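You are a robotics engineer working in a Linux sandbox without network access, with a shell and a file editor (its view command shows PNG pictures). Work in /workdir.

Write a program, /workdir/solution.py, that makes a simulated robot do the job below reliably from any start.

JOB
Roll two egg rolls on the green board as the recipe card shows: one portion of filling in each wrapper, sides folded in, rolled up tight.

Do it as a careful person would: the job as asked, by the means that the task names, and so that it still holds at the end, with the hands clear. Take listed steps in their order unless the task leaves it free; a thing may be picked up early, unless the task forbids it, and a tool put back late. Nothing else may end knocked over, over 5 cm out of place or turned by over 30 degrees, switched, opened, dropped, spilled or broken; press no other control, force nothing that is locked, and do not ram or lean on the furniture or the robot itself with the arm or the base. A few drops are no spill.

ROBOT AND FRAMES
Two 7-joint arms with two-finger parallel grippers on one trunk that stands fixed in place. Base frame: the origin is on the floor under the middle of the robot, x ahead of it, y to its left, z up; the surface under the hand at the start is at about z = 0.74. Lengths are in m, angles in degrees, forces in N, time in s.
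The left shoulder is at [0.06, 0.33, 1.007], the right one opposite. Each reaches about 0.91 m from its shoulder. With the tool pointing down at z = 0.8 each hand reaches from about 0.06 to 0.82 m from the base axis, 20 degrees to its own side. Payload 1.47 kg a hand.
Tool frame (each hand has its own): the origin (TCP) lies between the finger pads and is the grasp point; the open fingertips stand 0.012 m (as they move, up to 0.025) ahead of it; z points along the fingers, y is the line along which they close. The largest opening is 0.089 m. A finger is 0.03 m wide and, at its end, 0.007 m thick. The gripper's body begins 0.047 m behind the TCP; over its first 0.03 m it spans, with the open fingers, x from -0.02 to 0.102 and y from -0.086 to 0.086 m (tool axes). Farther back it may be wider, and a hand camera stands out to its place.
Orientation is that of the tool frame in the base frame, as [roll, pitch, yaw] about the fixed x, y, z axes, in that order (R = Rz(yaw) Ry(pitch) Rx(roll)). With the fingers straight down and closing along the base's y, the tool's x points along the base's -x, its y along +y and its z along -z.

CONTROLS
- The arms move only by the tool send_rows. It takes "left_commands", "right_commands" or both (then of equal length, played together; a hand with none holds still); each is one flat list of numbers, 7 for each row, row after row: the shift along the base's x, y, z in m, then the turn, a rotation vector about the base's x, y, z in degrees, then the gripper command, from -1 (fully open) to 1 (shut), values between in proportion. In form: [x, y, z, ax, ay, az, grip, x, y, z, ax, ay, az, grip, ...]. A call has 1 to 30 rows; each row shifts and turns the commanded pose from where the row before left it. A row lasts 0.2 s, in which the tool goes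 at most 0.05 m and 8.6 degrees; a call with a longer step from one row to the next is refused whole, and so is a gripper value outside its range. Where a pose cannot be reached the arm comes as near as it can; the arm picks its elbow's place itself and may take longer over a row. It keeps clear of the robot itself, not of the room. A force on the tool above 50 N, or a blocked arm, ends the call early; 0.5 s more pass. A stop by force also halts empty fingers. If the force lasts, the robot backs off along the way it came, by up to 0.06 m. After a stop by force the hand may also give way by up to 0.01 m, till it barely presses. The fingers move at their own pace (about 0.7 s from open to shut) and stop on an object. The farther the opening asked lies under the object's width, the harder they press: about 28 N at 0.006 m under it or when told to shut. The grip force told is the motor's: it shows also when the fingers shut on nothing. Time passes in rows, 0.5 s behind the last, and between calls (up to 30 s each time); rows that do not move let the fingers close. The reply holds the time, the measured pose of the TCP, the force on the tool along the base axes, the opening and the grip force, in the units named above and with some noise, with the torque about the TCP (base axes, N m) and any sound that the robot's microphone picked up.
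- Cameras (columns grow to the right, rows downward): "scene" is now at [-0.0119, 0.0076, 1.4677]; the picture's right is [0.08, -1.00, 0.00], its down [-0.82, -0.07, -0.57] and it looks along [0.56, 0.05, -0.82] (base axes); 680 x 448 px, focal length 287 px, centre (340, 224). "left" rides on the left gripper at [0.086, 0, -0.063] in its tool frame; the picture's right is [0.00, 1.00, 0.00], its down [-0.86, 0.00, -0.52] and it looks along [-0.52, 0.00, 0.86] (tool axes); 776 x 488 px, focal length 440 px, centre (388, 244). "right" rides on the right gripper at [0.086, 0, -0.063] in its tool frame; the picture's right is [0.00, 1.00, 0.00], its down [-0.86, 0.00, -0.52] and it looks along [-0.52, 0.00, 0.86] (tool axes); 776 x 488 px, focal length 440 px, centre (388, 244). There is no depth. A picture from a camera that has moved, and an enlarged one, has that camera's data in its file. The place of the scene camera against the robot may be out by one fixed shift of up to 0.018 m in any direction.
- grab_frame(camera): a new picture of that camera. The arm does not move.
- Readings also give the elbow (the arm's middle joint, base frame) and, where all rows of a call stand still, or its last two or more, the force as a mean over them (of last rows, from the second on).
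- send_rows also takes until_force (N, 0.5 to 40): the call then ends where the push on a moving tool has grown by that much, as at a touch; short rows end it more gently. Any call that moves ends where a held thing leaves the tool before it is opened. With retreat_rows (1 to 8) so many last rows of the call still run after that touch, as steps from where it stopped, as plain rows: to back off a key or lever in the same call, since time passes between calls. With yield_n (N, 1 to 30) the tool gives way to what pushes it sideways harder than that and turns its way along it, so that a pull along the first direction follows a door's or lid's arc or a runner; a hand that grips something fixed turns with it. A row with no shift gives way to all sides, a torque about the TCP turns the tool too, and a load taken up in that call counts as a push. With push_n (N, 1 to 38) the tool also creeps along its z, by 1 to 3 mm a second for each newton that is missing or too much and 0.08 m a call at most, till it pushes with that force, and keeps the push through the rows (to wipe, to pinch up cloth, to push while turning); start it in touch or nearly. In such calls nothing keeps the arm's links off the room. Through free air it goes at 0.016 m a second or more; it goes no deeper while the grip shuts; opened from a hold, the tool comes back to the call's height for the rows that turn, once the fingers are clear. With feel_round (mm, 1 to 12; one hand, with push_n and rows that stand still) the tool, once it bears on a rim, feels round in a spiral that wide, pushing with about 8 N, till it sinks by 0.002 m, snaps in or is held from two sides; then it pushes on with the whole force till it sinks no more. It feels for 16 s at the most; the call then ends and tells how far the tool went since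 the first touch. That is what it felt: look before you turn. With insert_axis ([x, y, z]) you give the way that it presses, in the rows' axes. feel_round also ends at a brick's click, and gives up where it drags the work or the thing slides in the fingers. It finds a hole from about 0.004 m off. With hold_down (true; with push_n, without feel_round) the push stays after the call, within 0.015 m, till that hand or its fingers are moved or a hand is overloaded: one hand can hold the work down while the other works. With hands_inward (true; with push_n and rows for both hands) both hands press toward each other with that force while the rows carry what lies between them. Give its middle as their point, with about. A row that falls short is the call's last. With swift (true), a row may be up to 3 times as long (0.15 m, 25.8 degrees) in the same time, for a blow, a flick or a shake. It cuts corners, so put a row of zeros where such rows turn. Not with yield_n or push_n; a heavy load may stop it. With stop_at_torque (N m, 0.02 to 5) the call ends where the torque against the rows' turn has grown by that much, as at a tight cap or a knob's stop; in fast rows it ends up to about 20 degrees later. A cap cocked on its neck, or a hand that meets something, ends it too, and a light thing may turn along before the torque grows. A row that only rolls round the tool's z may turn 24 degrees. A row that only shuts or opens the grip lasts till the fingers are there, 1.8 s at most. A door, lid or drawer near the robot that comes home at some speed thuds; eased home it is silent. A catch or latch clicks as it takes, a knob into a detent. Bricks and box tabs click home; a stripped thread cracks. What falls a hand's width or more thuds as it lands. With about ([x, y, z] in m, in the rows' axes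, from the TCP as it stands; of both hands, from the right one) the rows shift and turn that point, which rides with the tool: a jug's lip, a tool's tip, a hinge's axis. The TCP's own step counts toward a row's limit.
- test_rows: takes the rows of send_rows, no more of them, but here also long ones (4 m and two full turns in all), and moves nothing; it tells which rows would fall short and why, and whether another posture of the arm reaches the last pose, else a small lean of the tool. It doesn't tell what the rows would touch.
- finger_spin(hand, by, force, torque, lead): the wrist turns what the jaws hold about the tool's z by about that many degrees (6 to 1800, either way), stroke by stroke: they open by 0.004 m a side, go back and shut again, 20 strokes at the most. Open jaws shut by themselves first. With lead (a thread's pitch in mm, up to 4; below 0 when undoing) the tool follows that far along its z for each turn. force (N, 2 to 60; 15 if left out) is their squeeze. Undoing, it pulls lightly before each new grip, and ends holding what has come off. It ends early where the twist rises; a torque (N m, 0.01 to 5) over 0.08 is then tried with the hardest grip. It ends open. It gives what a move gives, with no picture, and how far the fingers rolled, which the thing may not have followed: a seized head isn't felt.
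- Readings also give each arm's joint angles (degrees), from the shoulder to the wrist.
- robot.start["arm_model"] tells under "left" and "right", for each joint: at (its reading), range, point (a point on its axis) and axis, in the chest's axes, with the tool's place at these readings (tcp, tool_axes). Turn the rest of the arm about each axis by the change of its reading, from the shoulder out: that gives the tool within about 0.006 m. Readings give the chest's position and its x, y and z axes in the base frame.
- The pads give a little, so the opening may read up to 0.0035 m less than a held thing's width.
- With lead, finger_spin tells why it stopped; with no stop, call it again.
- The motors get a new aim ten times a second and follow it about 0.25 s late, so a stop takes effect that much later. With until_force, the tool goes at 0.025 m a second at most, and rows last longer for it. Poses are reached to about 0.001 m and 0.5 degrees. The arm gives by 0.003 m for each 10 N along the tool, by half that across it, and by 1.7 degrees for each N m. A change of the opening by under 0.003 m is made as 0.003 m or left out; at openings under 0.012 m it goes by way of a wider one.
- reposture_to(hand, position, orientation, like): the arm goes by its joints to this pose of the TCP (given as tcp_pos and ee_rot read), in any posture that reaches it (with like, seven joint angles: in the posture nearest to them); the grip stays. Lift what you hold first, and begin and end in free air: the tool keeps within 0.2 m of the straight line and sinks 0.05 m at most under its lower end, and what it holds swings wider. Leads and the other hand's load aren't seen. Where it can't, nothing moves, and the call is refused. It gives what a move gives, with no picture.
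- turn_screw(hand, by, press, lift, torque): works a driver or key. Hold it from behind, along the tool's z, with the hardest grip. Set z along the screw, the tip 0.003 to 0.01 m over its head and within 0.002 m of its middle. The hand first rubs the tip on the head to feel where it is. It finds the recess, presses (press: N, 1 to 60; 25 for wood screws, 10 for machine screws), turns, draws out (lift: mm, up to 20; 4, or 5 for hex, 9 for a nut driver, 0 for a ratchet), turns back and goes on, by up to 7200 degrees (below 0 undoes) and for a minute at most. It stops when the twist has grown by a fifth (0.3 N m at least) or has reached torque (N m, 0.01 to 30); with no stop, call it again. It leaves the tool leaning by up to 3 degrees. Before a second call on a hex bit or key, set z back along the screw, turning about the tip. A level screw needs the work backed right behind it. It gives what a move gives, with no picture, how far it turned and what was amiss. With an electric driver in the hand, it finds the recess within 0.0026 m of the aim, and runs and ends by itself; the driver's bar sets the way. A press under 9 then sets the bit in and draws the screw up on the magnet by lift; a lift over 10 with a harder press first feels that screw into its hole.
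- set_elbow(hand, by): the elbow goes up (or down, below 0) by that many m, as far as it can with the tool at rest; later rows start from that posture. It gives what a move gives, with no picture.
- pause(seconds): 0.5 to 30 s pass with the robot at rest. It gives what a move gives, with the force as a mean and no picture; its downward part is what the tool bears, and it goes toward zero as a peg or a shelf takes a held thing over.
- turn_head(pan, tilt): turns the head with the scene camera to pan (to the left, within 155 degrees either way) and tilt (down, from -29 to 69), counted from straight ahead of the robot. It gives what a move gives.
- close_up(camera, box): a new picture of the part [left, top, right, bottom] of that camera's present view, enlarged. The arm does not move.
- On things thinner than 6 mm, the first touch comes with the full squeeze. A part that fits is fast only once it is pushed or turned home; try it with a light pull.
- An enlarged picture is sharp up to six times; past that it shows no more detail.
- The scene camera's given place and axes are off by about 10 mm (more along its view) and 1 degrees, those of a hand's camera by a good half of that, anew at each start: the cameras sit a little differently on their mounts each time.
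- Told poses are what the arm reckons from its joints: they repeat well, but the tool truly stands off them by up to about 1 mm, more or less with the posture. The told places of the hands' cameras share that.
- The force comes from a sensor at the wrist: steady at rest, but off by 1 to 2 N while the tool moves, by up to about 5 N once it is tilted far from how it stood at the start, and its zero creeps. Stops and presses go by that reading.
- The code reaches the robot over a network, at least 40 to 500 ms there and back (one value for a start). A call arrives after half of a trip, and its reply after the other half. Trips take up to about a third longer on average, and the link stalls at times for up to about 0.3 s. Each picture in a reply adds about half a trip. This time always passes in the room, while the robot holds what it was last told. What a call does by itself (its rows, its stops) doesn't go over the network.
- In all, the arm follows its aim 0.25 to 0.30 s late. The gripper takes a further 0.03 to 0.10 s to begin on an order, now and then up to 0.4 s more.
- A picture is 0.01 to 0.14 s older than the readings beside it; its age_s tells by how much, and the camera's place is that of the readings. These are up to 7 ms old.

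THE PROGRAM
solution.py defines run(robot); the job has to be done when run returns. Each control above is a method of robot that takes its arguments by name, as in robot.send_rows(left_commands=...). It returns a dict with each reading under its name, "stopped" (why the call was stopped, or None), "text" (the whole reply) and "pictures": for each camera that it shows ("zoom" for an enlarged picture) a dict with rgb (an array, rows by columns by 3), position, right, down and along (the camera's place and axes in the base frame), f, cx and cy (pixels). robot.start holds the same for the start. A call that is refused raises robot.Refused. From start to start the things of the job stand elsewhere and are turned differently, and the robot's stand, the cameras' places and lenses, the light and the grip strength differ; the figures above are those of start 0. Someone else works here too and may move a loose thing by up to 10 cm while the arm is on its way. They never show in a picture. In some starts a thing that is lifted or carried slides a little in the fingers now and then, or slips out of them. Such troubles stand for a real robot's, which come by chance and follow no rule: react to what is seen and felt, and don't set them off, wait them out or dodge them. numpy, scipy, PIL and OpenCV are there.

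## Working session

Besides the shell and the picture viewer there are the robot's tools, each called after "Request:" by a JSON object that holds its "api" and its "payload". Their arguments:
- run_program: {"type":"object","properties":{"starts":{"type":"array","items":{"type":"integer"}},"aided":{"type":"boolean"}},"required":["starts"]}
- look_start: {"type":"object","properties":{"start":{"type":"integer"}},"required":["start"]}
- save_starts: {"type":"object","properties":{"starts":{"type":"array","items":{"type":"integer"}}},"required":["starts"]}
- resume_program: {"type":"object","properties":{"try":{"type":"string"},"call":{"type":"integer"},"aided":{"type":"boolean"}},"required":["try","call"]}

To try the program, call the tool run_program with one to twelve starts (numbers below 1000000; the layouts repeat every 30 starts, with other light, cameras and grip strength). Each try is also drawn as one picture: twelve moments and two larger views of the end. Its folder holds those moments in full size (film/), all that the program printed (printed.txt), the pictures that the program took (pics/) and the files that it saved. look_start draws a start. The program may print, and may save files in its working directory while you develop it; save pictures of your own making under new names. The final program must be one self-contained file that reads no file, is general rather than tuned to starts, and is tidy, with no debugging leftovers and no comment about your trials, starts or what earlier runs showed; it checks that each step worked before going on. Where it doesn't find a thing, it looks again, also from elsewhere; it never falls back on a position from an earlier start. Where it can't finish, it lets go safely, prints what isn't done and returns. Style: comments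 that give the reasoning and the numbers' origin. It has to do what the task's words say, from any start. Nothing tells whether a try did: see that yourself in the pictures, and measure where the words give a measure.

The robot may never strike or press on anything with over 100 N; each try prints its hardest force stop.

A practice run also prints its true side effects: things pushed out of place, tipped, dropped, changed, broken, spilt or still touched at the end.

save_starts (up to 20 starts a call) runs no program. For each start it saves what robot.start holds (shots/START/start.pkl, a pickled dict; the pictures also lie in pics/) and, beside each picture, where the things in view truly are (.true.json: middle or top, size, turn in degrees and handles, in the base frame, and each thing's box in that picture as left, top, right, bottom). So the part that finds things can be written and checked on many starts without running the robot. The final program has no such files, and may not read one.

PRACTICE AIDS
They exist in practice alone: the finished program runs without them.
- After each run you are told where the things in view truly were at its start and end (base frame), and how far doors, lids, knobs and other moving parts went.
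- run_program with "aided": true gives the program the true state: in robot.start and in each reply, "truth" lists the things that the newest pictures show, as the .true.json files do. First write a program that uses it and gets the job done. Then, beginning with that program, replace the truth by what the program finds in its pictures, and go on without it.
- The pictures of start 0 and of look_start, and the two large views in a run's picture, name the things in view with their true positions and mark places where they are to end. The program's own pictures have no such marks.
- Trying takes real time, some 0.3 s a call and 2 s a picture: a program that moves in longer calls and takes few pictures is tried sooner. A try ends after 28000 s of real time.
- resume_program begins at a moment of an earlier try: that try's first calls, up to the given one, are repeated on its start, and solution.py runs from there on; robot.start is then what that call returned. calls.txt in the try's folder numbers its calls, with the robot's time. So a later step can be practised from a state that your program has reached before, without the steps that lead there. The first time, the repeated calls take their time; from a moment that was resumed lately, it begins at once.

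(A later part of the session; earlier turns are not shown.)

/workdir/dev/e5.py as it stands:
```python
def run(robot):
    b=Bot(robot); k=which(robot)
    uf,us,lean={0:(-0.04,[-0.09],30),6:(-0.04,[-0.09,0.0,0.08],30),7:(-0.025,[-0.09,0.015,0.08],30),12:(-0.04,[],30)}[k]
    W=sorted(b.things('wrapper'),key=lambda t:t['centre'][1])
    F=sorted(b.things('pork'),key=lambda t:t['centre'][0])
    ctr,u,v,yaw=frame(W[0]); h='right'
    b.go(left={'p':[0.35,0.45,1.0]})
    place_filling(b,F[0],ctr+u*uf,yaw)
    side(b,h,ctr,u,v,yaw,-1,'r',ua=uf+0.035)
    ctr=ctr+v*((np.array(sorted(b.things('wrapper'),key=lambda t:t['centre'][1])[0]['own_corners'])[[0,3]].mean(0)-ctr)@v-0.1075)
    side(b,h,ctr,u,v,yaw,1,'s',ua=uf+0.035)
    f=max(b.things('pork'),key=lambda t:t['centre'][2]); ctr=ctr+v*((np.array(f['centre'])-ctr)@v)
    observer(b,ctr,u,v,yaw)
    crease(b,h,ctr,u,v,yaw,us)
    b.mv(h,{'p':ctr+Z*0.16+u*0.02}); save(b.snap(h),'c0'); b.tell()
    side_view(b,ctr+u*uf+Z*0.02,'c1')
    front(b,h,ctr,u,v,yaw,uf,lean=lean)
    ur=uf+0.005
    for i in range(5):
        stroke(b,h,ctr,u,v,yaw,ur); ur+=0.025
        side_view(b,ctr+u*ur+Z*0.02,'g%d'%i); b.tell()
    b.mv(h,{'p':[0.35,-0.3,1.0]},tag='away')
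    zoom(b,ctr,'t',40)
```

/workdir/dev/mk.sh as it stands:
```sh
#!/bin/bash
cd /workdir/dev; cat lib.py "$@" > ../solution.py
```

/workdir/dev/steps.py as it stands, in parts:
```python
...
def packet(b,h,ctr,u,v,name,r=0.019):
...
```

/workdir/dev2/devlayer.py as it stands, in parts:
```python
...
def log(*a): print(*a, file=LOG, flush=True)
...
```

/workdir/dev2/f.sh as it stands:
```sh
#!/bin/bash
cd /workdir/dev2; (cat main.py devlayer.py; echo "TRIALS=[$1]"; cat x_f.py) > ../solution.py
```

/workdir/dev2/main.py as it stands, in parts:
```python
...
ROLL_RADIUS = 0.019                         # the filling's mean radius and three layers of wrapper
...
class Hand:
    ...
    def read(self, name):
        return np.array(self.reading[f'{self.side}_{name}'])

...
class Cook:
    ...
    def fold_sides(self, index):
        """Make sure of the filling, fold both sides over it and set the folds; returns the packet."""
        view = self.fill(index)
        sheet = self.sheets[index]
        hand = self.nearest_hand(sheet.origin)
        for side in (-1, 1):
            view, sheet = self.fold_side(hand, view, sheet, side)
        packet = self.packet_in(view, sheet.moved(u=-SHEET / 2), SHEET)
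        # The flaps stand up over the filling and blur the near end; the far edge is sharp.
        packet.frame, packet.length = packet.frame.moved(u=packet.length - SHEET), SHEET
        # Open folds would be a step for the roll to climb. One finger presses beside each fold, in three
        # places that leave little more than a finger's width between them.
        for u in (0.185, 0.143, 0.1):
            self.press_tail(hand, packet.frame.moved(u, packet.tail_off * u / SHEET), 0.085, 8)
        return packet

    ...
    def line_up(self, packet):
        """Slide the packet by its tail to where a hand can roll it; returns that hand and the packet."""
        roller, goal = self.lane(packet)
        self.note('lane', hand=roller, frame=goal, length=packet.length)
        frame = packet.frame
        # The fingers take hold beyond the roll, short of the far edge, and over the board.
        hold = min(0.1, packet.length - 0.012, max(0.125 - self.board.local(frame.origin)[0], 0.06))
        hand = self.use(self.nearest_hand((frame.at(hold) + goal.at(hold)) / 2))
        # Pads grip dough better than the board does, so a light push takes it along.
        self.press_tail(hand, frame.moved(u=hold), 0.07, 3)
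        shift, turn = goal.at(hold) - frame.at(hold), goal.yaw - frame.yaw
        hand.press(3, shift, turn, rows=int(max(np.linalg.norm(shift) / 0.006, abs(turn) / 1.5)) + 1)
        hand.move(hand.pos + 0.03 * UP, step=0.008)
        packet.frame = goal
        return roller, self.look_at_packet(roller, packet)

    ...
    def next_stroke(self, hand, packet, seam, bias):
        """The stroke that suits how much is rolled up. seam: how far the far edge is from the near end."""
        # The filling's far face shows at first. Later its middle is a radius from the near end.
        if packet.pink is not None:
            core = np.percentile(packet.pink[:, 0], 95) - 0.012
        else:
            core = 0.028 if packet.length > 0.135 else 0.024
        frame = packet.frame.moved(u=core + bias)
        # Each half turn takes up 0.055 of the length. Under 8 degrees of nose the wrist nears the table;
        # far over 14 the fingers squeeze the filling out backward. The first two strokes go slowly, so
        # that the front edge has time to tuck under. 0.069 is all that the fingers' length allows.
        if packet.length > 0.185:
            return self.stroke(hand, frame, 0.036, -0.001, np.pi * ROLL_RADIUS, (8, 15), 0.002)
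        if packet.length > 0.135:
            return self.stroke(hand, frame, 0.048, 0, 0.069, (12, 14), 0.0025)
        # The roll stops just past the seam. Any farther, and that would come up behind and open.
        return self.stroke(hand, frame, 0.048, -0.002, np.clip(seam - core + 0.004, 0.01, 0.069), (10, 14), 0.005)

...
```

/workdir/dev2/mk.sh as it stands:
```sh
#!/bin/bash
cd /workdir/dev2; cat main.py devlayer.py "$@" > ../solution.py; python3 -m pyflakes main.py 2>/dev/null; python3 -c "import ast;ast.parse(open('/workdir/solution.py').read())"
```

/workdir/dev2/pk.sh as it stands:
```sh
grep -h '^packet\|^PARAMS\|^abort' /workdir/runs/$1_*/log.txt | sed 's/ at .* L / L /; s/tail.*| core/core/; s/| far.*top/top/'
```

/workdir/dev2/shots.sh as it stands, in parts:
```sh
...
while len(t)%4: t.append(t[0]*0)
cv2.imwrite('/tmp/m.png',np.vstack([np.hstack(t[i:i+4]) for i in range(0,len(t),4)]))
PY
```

Request:
{"api": "resume_program", "payload": {"try": "074_start159", "call": 104, "aided": true}}

```text
start 159: the program ran to its end; ended at 271 s after 29 calls; force stops 0; side effects: none; picture: runs/079_start159/film.png
truly, at the start (base frame, m): square wrapper middle [0.516, 0.345, 0.753], its own corners [[0.425, 0.467, 0.753], [0.394, 0.255, 0.753], [0.607, 0.223, 0.753], [0.638, 0.436, 0.753]], 100% lying open; square wrapper middle [0.48, 0.098, 0.753], its own corners [[0.389, 0.22, 0.753], [0.358, 0.007, 0.753], [0.57, -0.024, 0.753], [0.602, 0.189, 0.753]], 100% lying open; pork filling portion middle [0.513, -0.214, 0.756], turned -110.0 degrees; pork filling portion middle [0.579, -0.238, 0.756], turned -110.0 degrees; square filling dish middle [0.546, -0.226, 0.746], turned -110.0 degrees; green rolling board middle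 [0.498, 0.222, 0.746], turned -98.0 degrees; mini egg roll middle [0.44, -0.46, 0.757], turned 0.0 degrees; mini egg roll middle [0.56, -0.46, 0.757], turned 0.0 degrees
truly, at the end (base frame, m): square wrapper middle [0.516, 0.345, 0.753], its own corners [[0.425, 0.467, 0.753], [0.394, 0.255, 0.753], [0.607, 0.223, 0.753], [0.638, 0.436, 0.753]], 100% lying open; square wrapper middle [0.494, 0.056, 0.765], its own corners [[0.478, 0.09, 0.756], [0.454, 0.008, 0.763], [0.566, 0.043, 0.755], [0.563, 0.047, 0.768]], 28% lying open; pork filling portion middle [0.436, 0.355, 0.765], turned -99.0 degrees; mini egg roll middle [0.44, -0.512, 0.757], turned 0.0 degrees; mini egg roll middle [0.44, -0.564, 0.757], turned 0.0 degrees; mini egg roll middle [0.44, -0.46, 0.757], turned 0.0 degrees; mini egg roll middle [0.44, -0.616, 0.757], turned 0.0 degrees; small baking sheet middle [0.5, -0.538, 0.745], turned -90.0 degrees; mini egg roll middle [0.56, -0.512, 0.757], turned 0.0 degrees; mini egg roll middle [0.56, -0.564, 0.757], turned 0.0 degrees; mini egg roll middle [0.56, -0.46, 0.757], turned 0.0 degrees; mini egg roll middle [0.56, -0.616, 0.757], turned 0.0 degrees
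```

```bash
cd /workdir/dev2 && python3 r.py 074 159 R02 e5.py F S,opening=0.045
```

```text
try 074_start159 call 104
```

Request:
{"api": "resume_program", "payload": {"try": "074_start159", "call": 104, "aided": true}}

```text
start 159: the program ran to its end; ended at 270 s after 29 calls; force stops 0; side effects: none; picture: runs/080_start159/film.png
truly, at the start (base frame, m): square wrapper middle [0.516, 0.345, 0.753], its own corners [[0.425, 0.467, 0.753], [0.394, 0.255, 0.753], [0.607, 0.223, 0.753], [0.638, 0.436, 0.753]], 100% lying open; square wrapper middle [0.48, 0.098, 0.753], its own corners [[0.389, 0.22, 0.753], [0.358, 0.007, 0.753], [0.57, -0.024, 0.753], [0.602, 0.189, 0.753]], 100% lying open; pork filling portion middle [0.513, -0.214, 0.756], turned -110.0 degrees; pork filling portion middle [0.579, -0.238, 0.756], turned -110.0 degrees; square filling dish middle [0.546, -0.226, 0.746], turned -110.0 degrees; green rolling board middle [0.498, 0.222, 0.746], turned -98.0 degrees; mini egg roll middle [0.44, -0.46, 0.757], turned 0.0 degrees; mini egg roll middle [0.56, -0.46, 0.757], turned 0.0 degrees
truly, at the end (base frame, m): square wrapper middle [0.516, 0.345, 0.753], its own corners [[0.425, 0.467, 0.753], [0.394, 0.255, 0.753], [0.607, 0.223, 0.753], [0.638, 0.436, 0.753]], 100% lying open; square wrapper middle [0.495, 0.049, 0.766], its own corners [[0.473, 0.095, 0.775], [0.451, -0.011, 0.777], [0.557, 0.038, 0.755], [0.557, 0.041, 0.755]], 25% lying open; pork filling portion middle [0.436, 0.355, 0.765], turned -99.0 degrees; mini egg roll middle [0.44, -0.512, 0.757], turned 0.0 degrees; mini egg roll middle [0.44, -0.564, 0.757], turned 0.0 degrees; mini egg roll middle [0.44, -0.46, 0.757], turned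 0.0 degrees; mini egg roll middle [0.44, -0.616, 0.757], turned 0.0 degrees; small baking sheet middle [0.5, -0.538, 0.745], turned -90.0 degrees; mini egg roll middle [0.56, -0.512, 0.757], turned 0.0 degrees; mini egg roll middle [0.56, -0.564, 0.757], turned 0.0 degrees; mini egg roll middle [0.56, -0.46, 0.757], turned 0.0 degrees; mini egg roll middle [0.56, -0.616, 0.757], turned 0.0 degrees
```

```bash
cd /workdir/dev2 && python3 r.py 074 159 R02 e5.py F,lead=-0.006,advance=0.072 S
```

```text
try 074_start159 call 104
```

Request:
{"api": "resume_program", "payload": {"try": "074_start159", "call": 104, "aided": true}}

```text
start 159: the program ran to its end; ended at 272 s after 30 calls; force stops 0; side effects: none; picture: runs/081_start159/film.png
truly, at the start (base frame, m): square wrapper middle [0.516, 0.345, 0.753], its own corners [[0.425, 0.467, 0.753], [0.394, 0.255, 0.753], [0.607, 0.223, 0.753], [0.638, 0.436, 0.753]], 100% lying open; square wrapper middle [0.48, 0.098, 0.753], its own corners [[0.389, 0.22, 0.753], [0.358, 0.007, 0.753], [0.57, -0.024, 0.753], [0.602, 0.189, 0.753]], 100% lying open; pork filling portion middle [0.513, -0.214, 0.756], turned -110.0 degrees; pork filling portion middle [0.579, -0.238, 0.756], turned -110.0 degrees; square filling dish middle [0.546, -0.226, 0.746], turned -110.0 degrees; green rolling board middle [0.498, 0.222, 0.746], turned -98.0 degrees; mini egg roll middle [0.44, -0.46, 0.757], turned 0.0 degrees; mini egg roll middle [0.56, -0.46, 0.757], turned 0.0 degrees
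truly, at the end (base frame, m): square wrapper middle [0.516, 0.345, 0.753], its own corners [[0.425, 0.467, 0.753], [0.394, 0.255, 0.753], [0.607, 0.223, 0.753], [0.638, 0.436, 0.753]], 100% lying open; square wrapper middle [0.515, 0.05, 0.765], its own corners [[0.495, 0.095, 0.777], [0.492, 0.038, 0.777], [0.573, 0.035, 0.754], [0.571, 0.04, 0.755]], 23% lying open; pork filling portion middle [0.436, 0.355, 0.765], turned -99.0 degrees; mini egg roll middle [0.44, -0.512, 0.757], turned 0.0 degrees; mini egg roll middle [0.44, -0.564, 0.757], turned 0.0 degrees; mini egg roll middle [0.44, -0.46, 0.757], turned 0.0 degrees; mini egg roll middle [0.44, -0.616, 0.757], turned 0.0 degrees; small baking sheet middle [0.5, -0.538, 0.745], turned -90.0 degrees; mini egg roll middle [0.56, -0.512, 0.757], turned 0.0 degrees; mini egg roll middle [0.56, -0.564, 0.757], turned 0.0 degrees; mini egg roll middle [0.56, -0.46, 0.757], turned 0.0 degrees; mini egg roll middle [0.56, -0.616, 0.757], turned 0.0 degrees
```

```bash
cd /workdir/dev2 && cat > rows.sh <<'EOF'
for r in "$@"; do ./pk.sh $r | grep -v R01 | sed 's/^packet #[0-9]* //'; done
python3 - "$@" <<'PY'
import sys,glob,cv2,numpy as np
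t=[]
for r in sys.argv[1:]:
    for f in sorted(glob.glob('/workdir/runs/%s_*/[RL][0-9][0-9].jpg'%r))[1:]:
        im=cv2.resize(cv2.imread(f)[200:450,233:543],(248,200),interpolation=cv2.INTER_AREA); cv2.putText(im,r+f[-7:-4],(4,16),0,.5,(0,0,255),2); t.append(im)
while len(t)>6 and len(t)%6: t.append(t[0]*0)
cv2.imwrite('/tmp/m.png',np.vstack([np.hstack(t[i:i+6]) for i in range(0,len(t),6)]))
PY
EOF
chmod +x rows.sh; ./rows.sh 079 080 081
```

```text
PARAMS F,opening=0.075
R02 L 0.165 W 0.123 core [0.035, -0.003] skew -6 tilt 151 top 0.034 open 0.41 ears [[0.024, 0.032, 0.007], [0.016, -0.051, 0.004]]
PARAMS S
R03 L 0.115 W 0.120 tail -0.003 top 0.043 open 0.28
PARAMS F
R02 L 0.159 W 0.126 core [0.029, 0.001] skew -2 tilt 155 top 0.033 open 0.4 ears [[0.023, 0.048, 0.007], [0.021, -0.061, 0.002]]
PARAMS S,opening=0.045
R03 L 0.097 W 0.130 tail 0.005 top 0.039 open 0.25
PARAMS F,lead=-0.006,advance=0.072
R02 L 0.156 W 0.114 tail -0.006 top 0.037 open 0.39
PARAMS S
R03 L 0.093 W 0.118 tail -0.004 top 0.035 open 0.23
```

View /tmp/m.png

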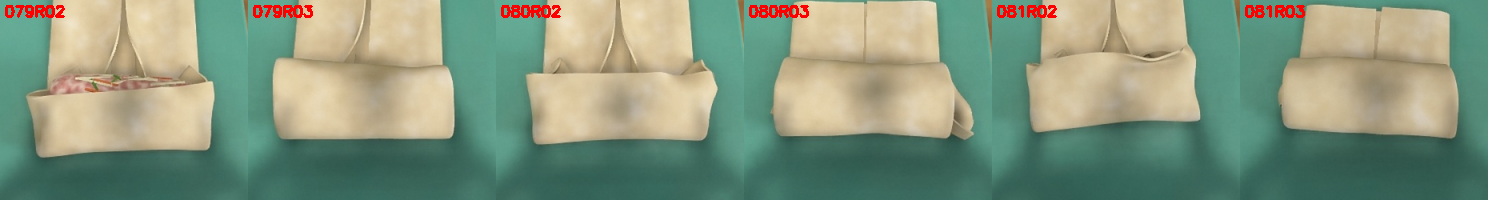

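```bash
cd /workdir/dev2 && python3 r.py 074 157 R02 e5.py F,lead=-0.006,advance=0.072 S
```

```text
try 074_start157 call 92
```

Request:
{"api": "resume_program", "payload": {"try": "074_start157", "call": 92, "aided": true}}

```text
start 157: the program ran to its end; ended at 260 s after 30 calls; force stops 0; side effects: none; picture: runs/082_start157/film.png
truly, at the start (base frame, m): square wrapper middle [0.482, 0.239, 0.753], its own corners [[0.375, 0.348, 0.753], [0.373, 0.133, 0.753], [0.588, 0.13, 0.753], [0.59, 0.345, 0.753]], 100% lying open; square wrapper middle [0.479, -0.011, 0.753], its own corners [[0.373, 0.098, 0.753], [0.371, -0.117, 0.753], [0.586, -0.12, 0.753], [0.588, 0.095, 0.753]], 100% lying open; pork filling portion middle [0.499, -0.268, 0.756], turned -78.0 degrees; pork filling portion middle [0.568, -0.253, 0.756], turned -78.0 degrees; green rolling board middle [0.481, 0.114, 0.746], turned -91.0 degrees; square filling dish middle [0.534, -0.261, 0.746], turned -78.0 degrees; recipe card middle [0.783, 0.137, 0.873], turned -86.0 degrees; mini egg roll middle [0.39, -0.51, 0.757], turned 0.0 degrees; mini egg roll middle [0.51, -0.51, 0.757], turned 0.0 degrees
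truly, at the end (base frame, m): square wrapper middle [0.482, 0.239, 0.753], its own corners [[0.375, 0.348, 0.753], [0.373, 0.133, 0.753], [0.588, 0.13, 0.753], [0.59, 0.345, 0.753]], 100% lying open; square wrapper middle [0.52, -0.047, 0.766], its own corners [[0.489, -0.012, 0.77], [0.489, -0.091, 0.769], [0.583, -0.046, 0.755], [0.583, -0.046, 0.756]], 25% lying open; pork filling portion middle [0.402, 0.241, 0.765], turned -91.0 degrees; mini egg roll middle [0.39, -0.51, 0.757], turned 0.0 degrees; mini egg roll middle [0.39, -0.562, 0.757], turned 0.0 degrees; mini egg roll middle [0.39, -0.614, 0.757], turned 0.0 degrees; mini egg roll middle [0.39, -0.666, 0.757], turned 0.0 degrees; small baking sheet middle [0.45, -0.588, 0.745], turned -90.0 degrees; mini egg roll middle [0.51, -0.51, 0.757], turned 0.0 degrees; mini egg roll middle [0.51, -0.562, 0.757], turned 0.0 degrees; mini egg roll middle [0.51, -0.614, 0.757], turned 0.0 degrees; mini egg roll middle [0.51, -0.666, 0.757], turned 0.0 degrees
```

```bash
cd /workdir/dev2 && python3 r.py 074 164 L02 e5.py F,lead=-0.006,advance=0.072 S
```

```text
try 074_start164 call 187
```

Request:
{"api": "resume_program", "payload": {"try": "074_start164", "call": 191, "aided": true}}

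```text
start 164: the program ran to its end; ended at 433 s after 30 calls; force stops 0; side effects: none; picture: runs/083_start164/film.png
truly, at the start (base frame, m): square wrapper middle [0.422, 0.339, 0.753], its own corners [[0.308, 0.44, 0.753], [0.322, 0.225, 0.753], [0.536, 0.239, 0.753], [0.523, 0.453, 0.753]], 100% lying open; square wrapper middle [0.438, 0.09, 0.753], its own corners [[0.324, 0.19, 0.753], [0.338, -0.024, 0.753], [0.552, -0.011, 0.753], [0.539, 0.204, 0.753]], 100% lying open; pork filling portion middle [0.487, -0.207, 0.756], turned -59.0 degrees; pork filling portion middle [0.547, -0.17, 0.756], turned -59.0 degrees; recipe card middle [0.74, 0.281, 0.873], turned -94.0 degrees; square filling dish middle [0.517, -0.188, 0.746], turned -59.0 degrees; green rolling board middle [0.43, 0.215, 0.746], turned -86.0 degrees; mini egg roll middle [0.39, -0.46, 0.757], turned 0.0 degrees; mini egg roll middle [0.51, -0.46, 0.757], turned 0.0 degrees; mini egg roll middle [0.39, -0.512, 0.757], turned 0.0 degrees; mini egg roll middle [0.51, -0.512, 0.757], turned 0.0 degrees
truly, at the end (base frame, m): square wrapper middle [0.43, 0.305, 0.766], its own corners [[0.38, 0.33, 0.772], [0.439, 0.233, 0.78], [0.48, 0.347, 0.755], [0.481, 0.34, 0.757]], 27% lying open; square wrapper middle [0.512, 0.045, 0.77], its own corners [[0.534, 0.087, 0.772], [0.531, 0.006, 0.769], [0.529, 0.05, 0.755], [0.528, 0.053, 0.755]], 13% lying open; mini egg roll middle [0.39, -0.512, 0.757], turned 0.0 degrees; mini egg roll middle [0.39, -0.564, 0.757], turned 0.0 degrees; mini egg roll middle [0.39, -0.46, 0.757], turned 0.0 degrees; mini egg roll middle [0.39, -0.616, 0.757], turned 0.0 degrees; small baking sheet middle [0.45, -0.538,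 0.745], turned -90.0 degrees; rack leg middle [0.38, -0.75, 0.783], turned -90.0 degrees; mini egg roll middle [0.51, -0.512, 0.757], turned 0.0 degrees; mini egg roll middle [0.51, -0.564, 0.757], turned 0.0 degrees; mini egg roll middle [0.51, -0.46, 0.757], turned 0.0 degrees; mini egg roll middle [0.51, -0.616, 0.757], turned 0.0 degrees; leg block middle [0.38, -0.81, 0.75], turned -90.0 degrees; green rolling board middle [0.43, 0.215, 0.746], turned -86.0 degrees
```

```bash
cd /workdir/dev2 && python3 r.py 074 160 L02 e5.py F,lead=-0.006,advance=0.072 S
```

```text
try 074_start160 call 191
```

Request:
{"api": "resume_program", "payload": {"try": "074_start160", "call": 187, "aided": true}}

```text
start 160: the program ran to its end; ended at 472 s after 4 calls; force stops 0; side effects: none; picture: runs/084_start160/film.png
truly, at the start (base frame, m): square wrapper middle [0.398, 0.272, 0.753], its own corners [[0.299, 0.388, 0.753], [0.283, 0.173, 0.753], [0.497, 0.156, 0.753], [0.514, 0.371, 0.753]], 100% lying open; square wrapper middle [0.379, 0.023, 0.753], its own corners [[0.28, 0.138, 0.753], [0.263, -0.076, 0.753], [0.477, -0.093, 0.753], [0.494, 0.122, 0.753]], 100% lying open; pork filling portion middle [0.452, -0.261, 0.756], turned -84.0 degrees; pork filling portion middle [0.522, -0.254, 0.756], turned -84.0 degrees; green rolling board middle [0.388, 0.147, 0.746], turned -94.0 degrees; recipe card middle [0.693, 0.191, 0.873], turned -86.0 degrees; square filling dish middle [0.487, -0.257, 0.746], turned -84.0 degrees; mini egg roll middle [0.46, -0.51, 0.757], turned 0.0 degrees
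truly, at the end (base frame, m): square wrapper middle [0.396, 0.234, 0.758], its own corners [[0.302, 0.216, 0.803], [0.317, 0.18, 0.805], [0.493, 0.275, 0.755], [0.495, 0.272, 0.757]], 52% lying open; square wrapper middle [0.438, -0.029, 0.768], its own corners [[0.42, 0.0, 0.778], [0.422, -0.073, 0.787], [0.487, -0.033, 0.754], [0.487, -0.031, 0.754]], 20% lying open; pork filling portion middle [0.318, 0.204, 0.765], turned -72.0 degrees; mini egg roll middle [0.34, -0.51, 0.757], turned 0.0 degrees; mini egg roll middle [0.34, -0.562, 0.757], turned 0.0 degrees; mini egg roll middle [0.34, -0.614, 0.757], turned 0.0 degrees; mini egg roll middle [0.34, -0.666, 0.757], turned 0.0 degrees; small baking sheet middle [0.4, -0.588, 0.745], turned -90.0 degrees; mini egg roll middle [0.46, -0.51, 0.757], turned 0.0 degrees; mini egg roll middle [0.46, -0.562, 0.757], turned 0.0 degrees; mini egg roll middle [0.46, -0.614, 0.757], turned 0.0 degrees; mini egg roll middle [0.46, -0.666, 0.757], turned 0.0 degrees; rack leg middle [0.33, -0.8, 0.783], turned -90.0 degrees; leg block middle [0.33, -0.86, 0.75], turned -90.0 degrees; square filling dish middle [0.487, -0.257, 0.746], turned -84.0 degrees
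Not done: the wrapper is out of sight
```

```bash
cd /workdir/dev2 && ./rows.sh 082 083 084; grep -h '^stroke' /workdir/runs/08[1-4]*/log.txt | cut -c1-80
```

```text
PARAMS F,lead=-0.006,advance=0.072
R02 L 0.164 W 0.117 core [0.03, 0.002] skew 0 tilt 173 top 0.035 open 0.4 ears [[0.019, 0.037, 0.005], [0.02, -0.043, 0.006]]
PARAMS S
R03 L 0.100 W 0.120 core [0.025, 0.0] skew 2 tilt 8 top 0.039 open 0.25 ears [[-0.02, 0.036, 0.018], [-0.018, -0.043, 0.017]]
PARAMS F,lead=-0.006,advance=0.072
R02 L 0.166 W 0.124 core [0.028, 0.003] skew -3 tilt 153 top 0.034 open 0.41 ears [[0.025, 0.049, 0.009], [0.014, -0.055, 0.009]]
PARAMS S
R03 L 0.105 W 0.128 core [0.023, -0.001] skew -2 tilt 27 top 0.038 open 0.27 ears [[-0.016, 0.055, 0.02], [-0.013, -0.058, 0.028]]
stroke #6 tcp -0.024 z 0.0237 F -1.7 -1.6 9.6 contact -0.009 (0.014) side -0.008
stroke #7 tcp 0.017 z 0.0266 F -0.5 -1.3 12.9 contact 0.023 (0.005) side 0.008
stroke #8 tcp 0.056 z 0.0265 F -0.8 -1.2 13.3 contact 0.037 (-0.019) side -0.009
stroke #9 tcp 0.094 z 0.0151 F -0.5 -0.5 9.2 contact 0.054 (-0.039) side -0.012
stroke #10 tcp 0.117 z 0.0139 F -4.7 0.0 11.4 contact 0.071 (-0.046) side -0.007
stroke #19 tcp -0.014 z 0.0286 F 0.8 -1.6 9.9 contact 0.010 (0.024) side -0.008
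stroke #20 tcp 0.026 z 0.0273 F -0.2 -2.5 13.0 contact 0.025 (-0.001) side -0.00
stroke #21 tcp 0.064 z 0.0251 F 0.6 -2.4 10.4 contact 0.043 (-0.022) side -0.009
stroke #22 tcp 0.103 z 0.0187 F -1.8 -2.6 11.8 contact 0.051 (-0.052) side -0.01
stroke #23 tcp 0.121 z 0.0195 F -2.6 -3.4 13.0 contact 0.064 (-0.057) side -0.01
stroke #6 tcp -0.022 z 0.0244 F -2.5 2.6 12.3 contact -0.010 (0.013) side 0.008
stroke #7 tcp 0.016 z 0.0267 F -2.9 1.6 12.1 contact 0.018 (0.002) side -0.006
stroke #8 tcp 0.057 z 0.0263 F 0.7 1.0 11.4 contact 0.042 (-0.015) side 0.021
stroke #9 tcp 0.093 z 0.0153 F -4.1 2.7 14.6 contact 0.046 (-0.047) side 0.017
stroke #10 tcp 0.119 z 0.0141 F -5.4 0.4 13.7 contact 0.071 (-0.048) side 0.011
stroke #19 tcp -0.015 z 0.0290 F -1.2 0.7 10.2 contact -0.006 (0.009) side 0.012
stroke #20 tcp 0.025 z 0.0284 F 0.5 0.5 11.1 contact 0.023 (-0.001) side 0.010
stroke #21 tcp 0.065 z 0.0238 F 1.0 -0.1 10.5 contact 0.040 (-0.025) side 0.003
stroke #22 tcp 0.103 z 0.0193 F -3.0 1.8 16.0 contact 0.055 (-0.048) side 0.011
stroke #23 tcp 0.122 z 0.0215 F -3.2 1.7 15.6 contact 0.065 (-0.056) side 0.008
stroke #6 tcp -0.023 z 0.0245 F -1.1 -0.6 7.9 contact 0.000 (0.023) side 0.032
stroke #7 tcp 0.018 z 0.0280 F -0.8 2.6 12.3 contact 0.022 (0.004) side -0.010
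stroke #8 tcp 0.056 z 0.0226 F -0.6 2.7 10.1 contact 0.032 (-0.024) side -0.016
stroke #9 tcp 0.093 z 0.0180 F -3.9 2.1 13.2 contact 0.047 (-0.046) side 0.005
stroke #10 tcp 0.120 z 0.0201 F -2.5 3.5 13.6 contact 0.061 (-0.059) side 0.005
stroke #19 tcp -0.015 z 0.0306 F -0.7 -1.8 8.2 contact -0.002 (0.013) side -0.00
stroke #20 tcp 0.026 z 0.0297 F 0.1 -2.1 12.6 contact 0.023 (-0.003) side 0.005
stroke #21 tcp 0.064 z 0.0245 F -1.2 -3.0 12.0 contact 0.049 (-0.015) side 0.006
stroke #22 tcp 0.101 z 0.0206 F -5.2 -3.7 15.0 contact 0.061 (-0.040) side -0.00
stroke #23 tcp 0.121 z 0.0223 F -1.7 -0.3 12.8 contact 0.076 (-0.046) side 0.003
```

View /tmp/m.png

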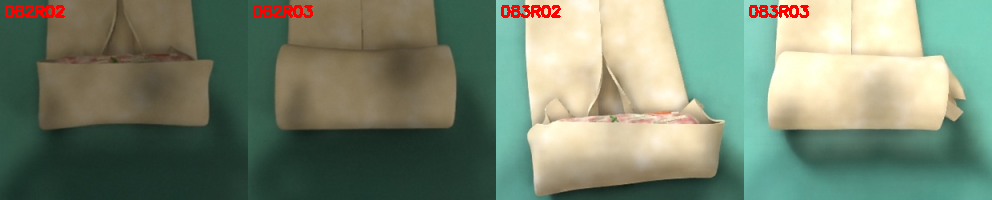

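```bash
cd /workdir/dev2 && cp main.py main_v7.py && cat ed.py && cat > x_d.py <<'EOF'
class X(DevCook):
    watch = False
    def __init__(s, robot):
        super().__init__(robot)
        rng = np.random.default_rng()
        g, n = rng.permutation(2), rng.permutation(2)
        s.P = [dict(flip=[(-0.006, 0.072), (-0.006, 0.065)][n[i]], near=[0.1, 0.125][g[i]]) for i in range(2)]
    def fold_sides(s, index):
        s.p = s.P[index]
        return super().fold_sides(index)
    def roll_up(s, packet):
        log('PARAMS', s.p)
        return super().roll_up(packet)
COOK = X
EOF
python3 - <<'EOF'
s=open('main.py').read()
s=s.replace("for u in (0.185, 0.143, 0.1):","for u in np.linspace(0.185, self.p['near'], 3):")
s=s.replace("hold = min(0.1, packet.length","hold = min(self.p['near'], packet.length")
s=s.replace("0.036, -0.001, np.pi * ROLL_RADIUS, (8, 15)","0.036, *self.p['flip'], (8, 15)")
open('/workdir/solution.py','w').write(s+open('devlayer.py').read()+open('x_d.py').read())
EOF
python3 -m py_compile ../solution.py; grep -n "self.p\[" ../solution.py
```

```text
class Ed:
    def __init__(s,f='main.py'): s.f=f; s.s=open(f).read()
    def rep(s,a,b):
        assert s.s.count(a)==1,(s.s.count(a),a)
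        s.s=s.s.replace(a,b)
    def between(s,a,b,new):
        assert s.s.count(a)==1,(s.s.count(a),a)
        i=s.s.index(a); j=s.s.index(b,i); s.s=s.s[:i]+new+s.s[j:]
    def save(s): open(s.f,'w').write(s.s)
814:        for u in np.linspace(0.185, self.p['near'], 3):
893:        hold = min(self.p['near'], packet.length - 0.012, max(0.125 - self.board.local(frame.origin)[0], 0.06))
974:            return self.stroke(hand, frame, 0.036, *self.p['flip'], (8, 15), 0.002)
```

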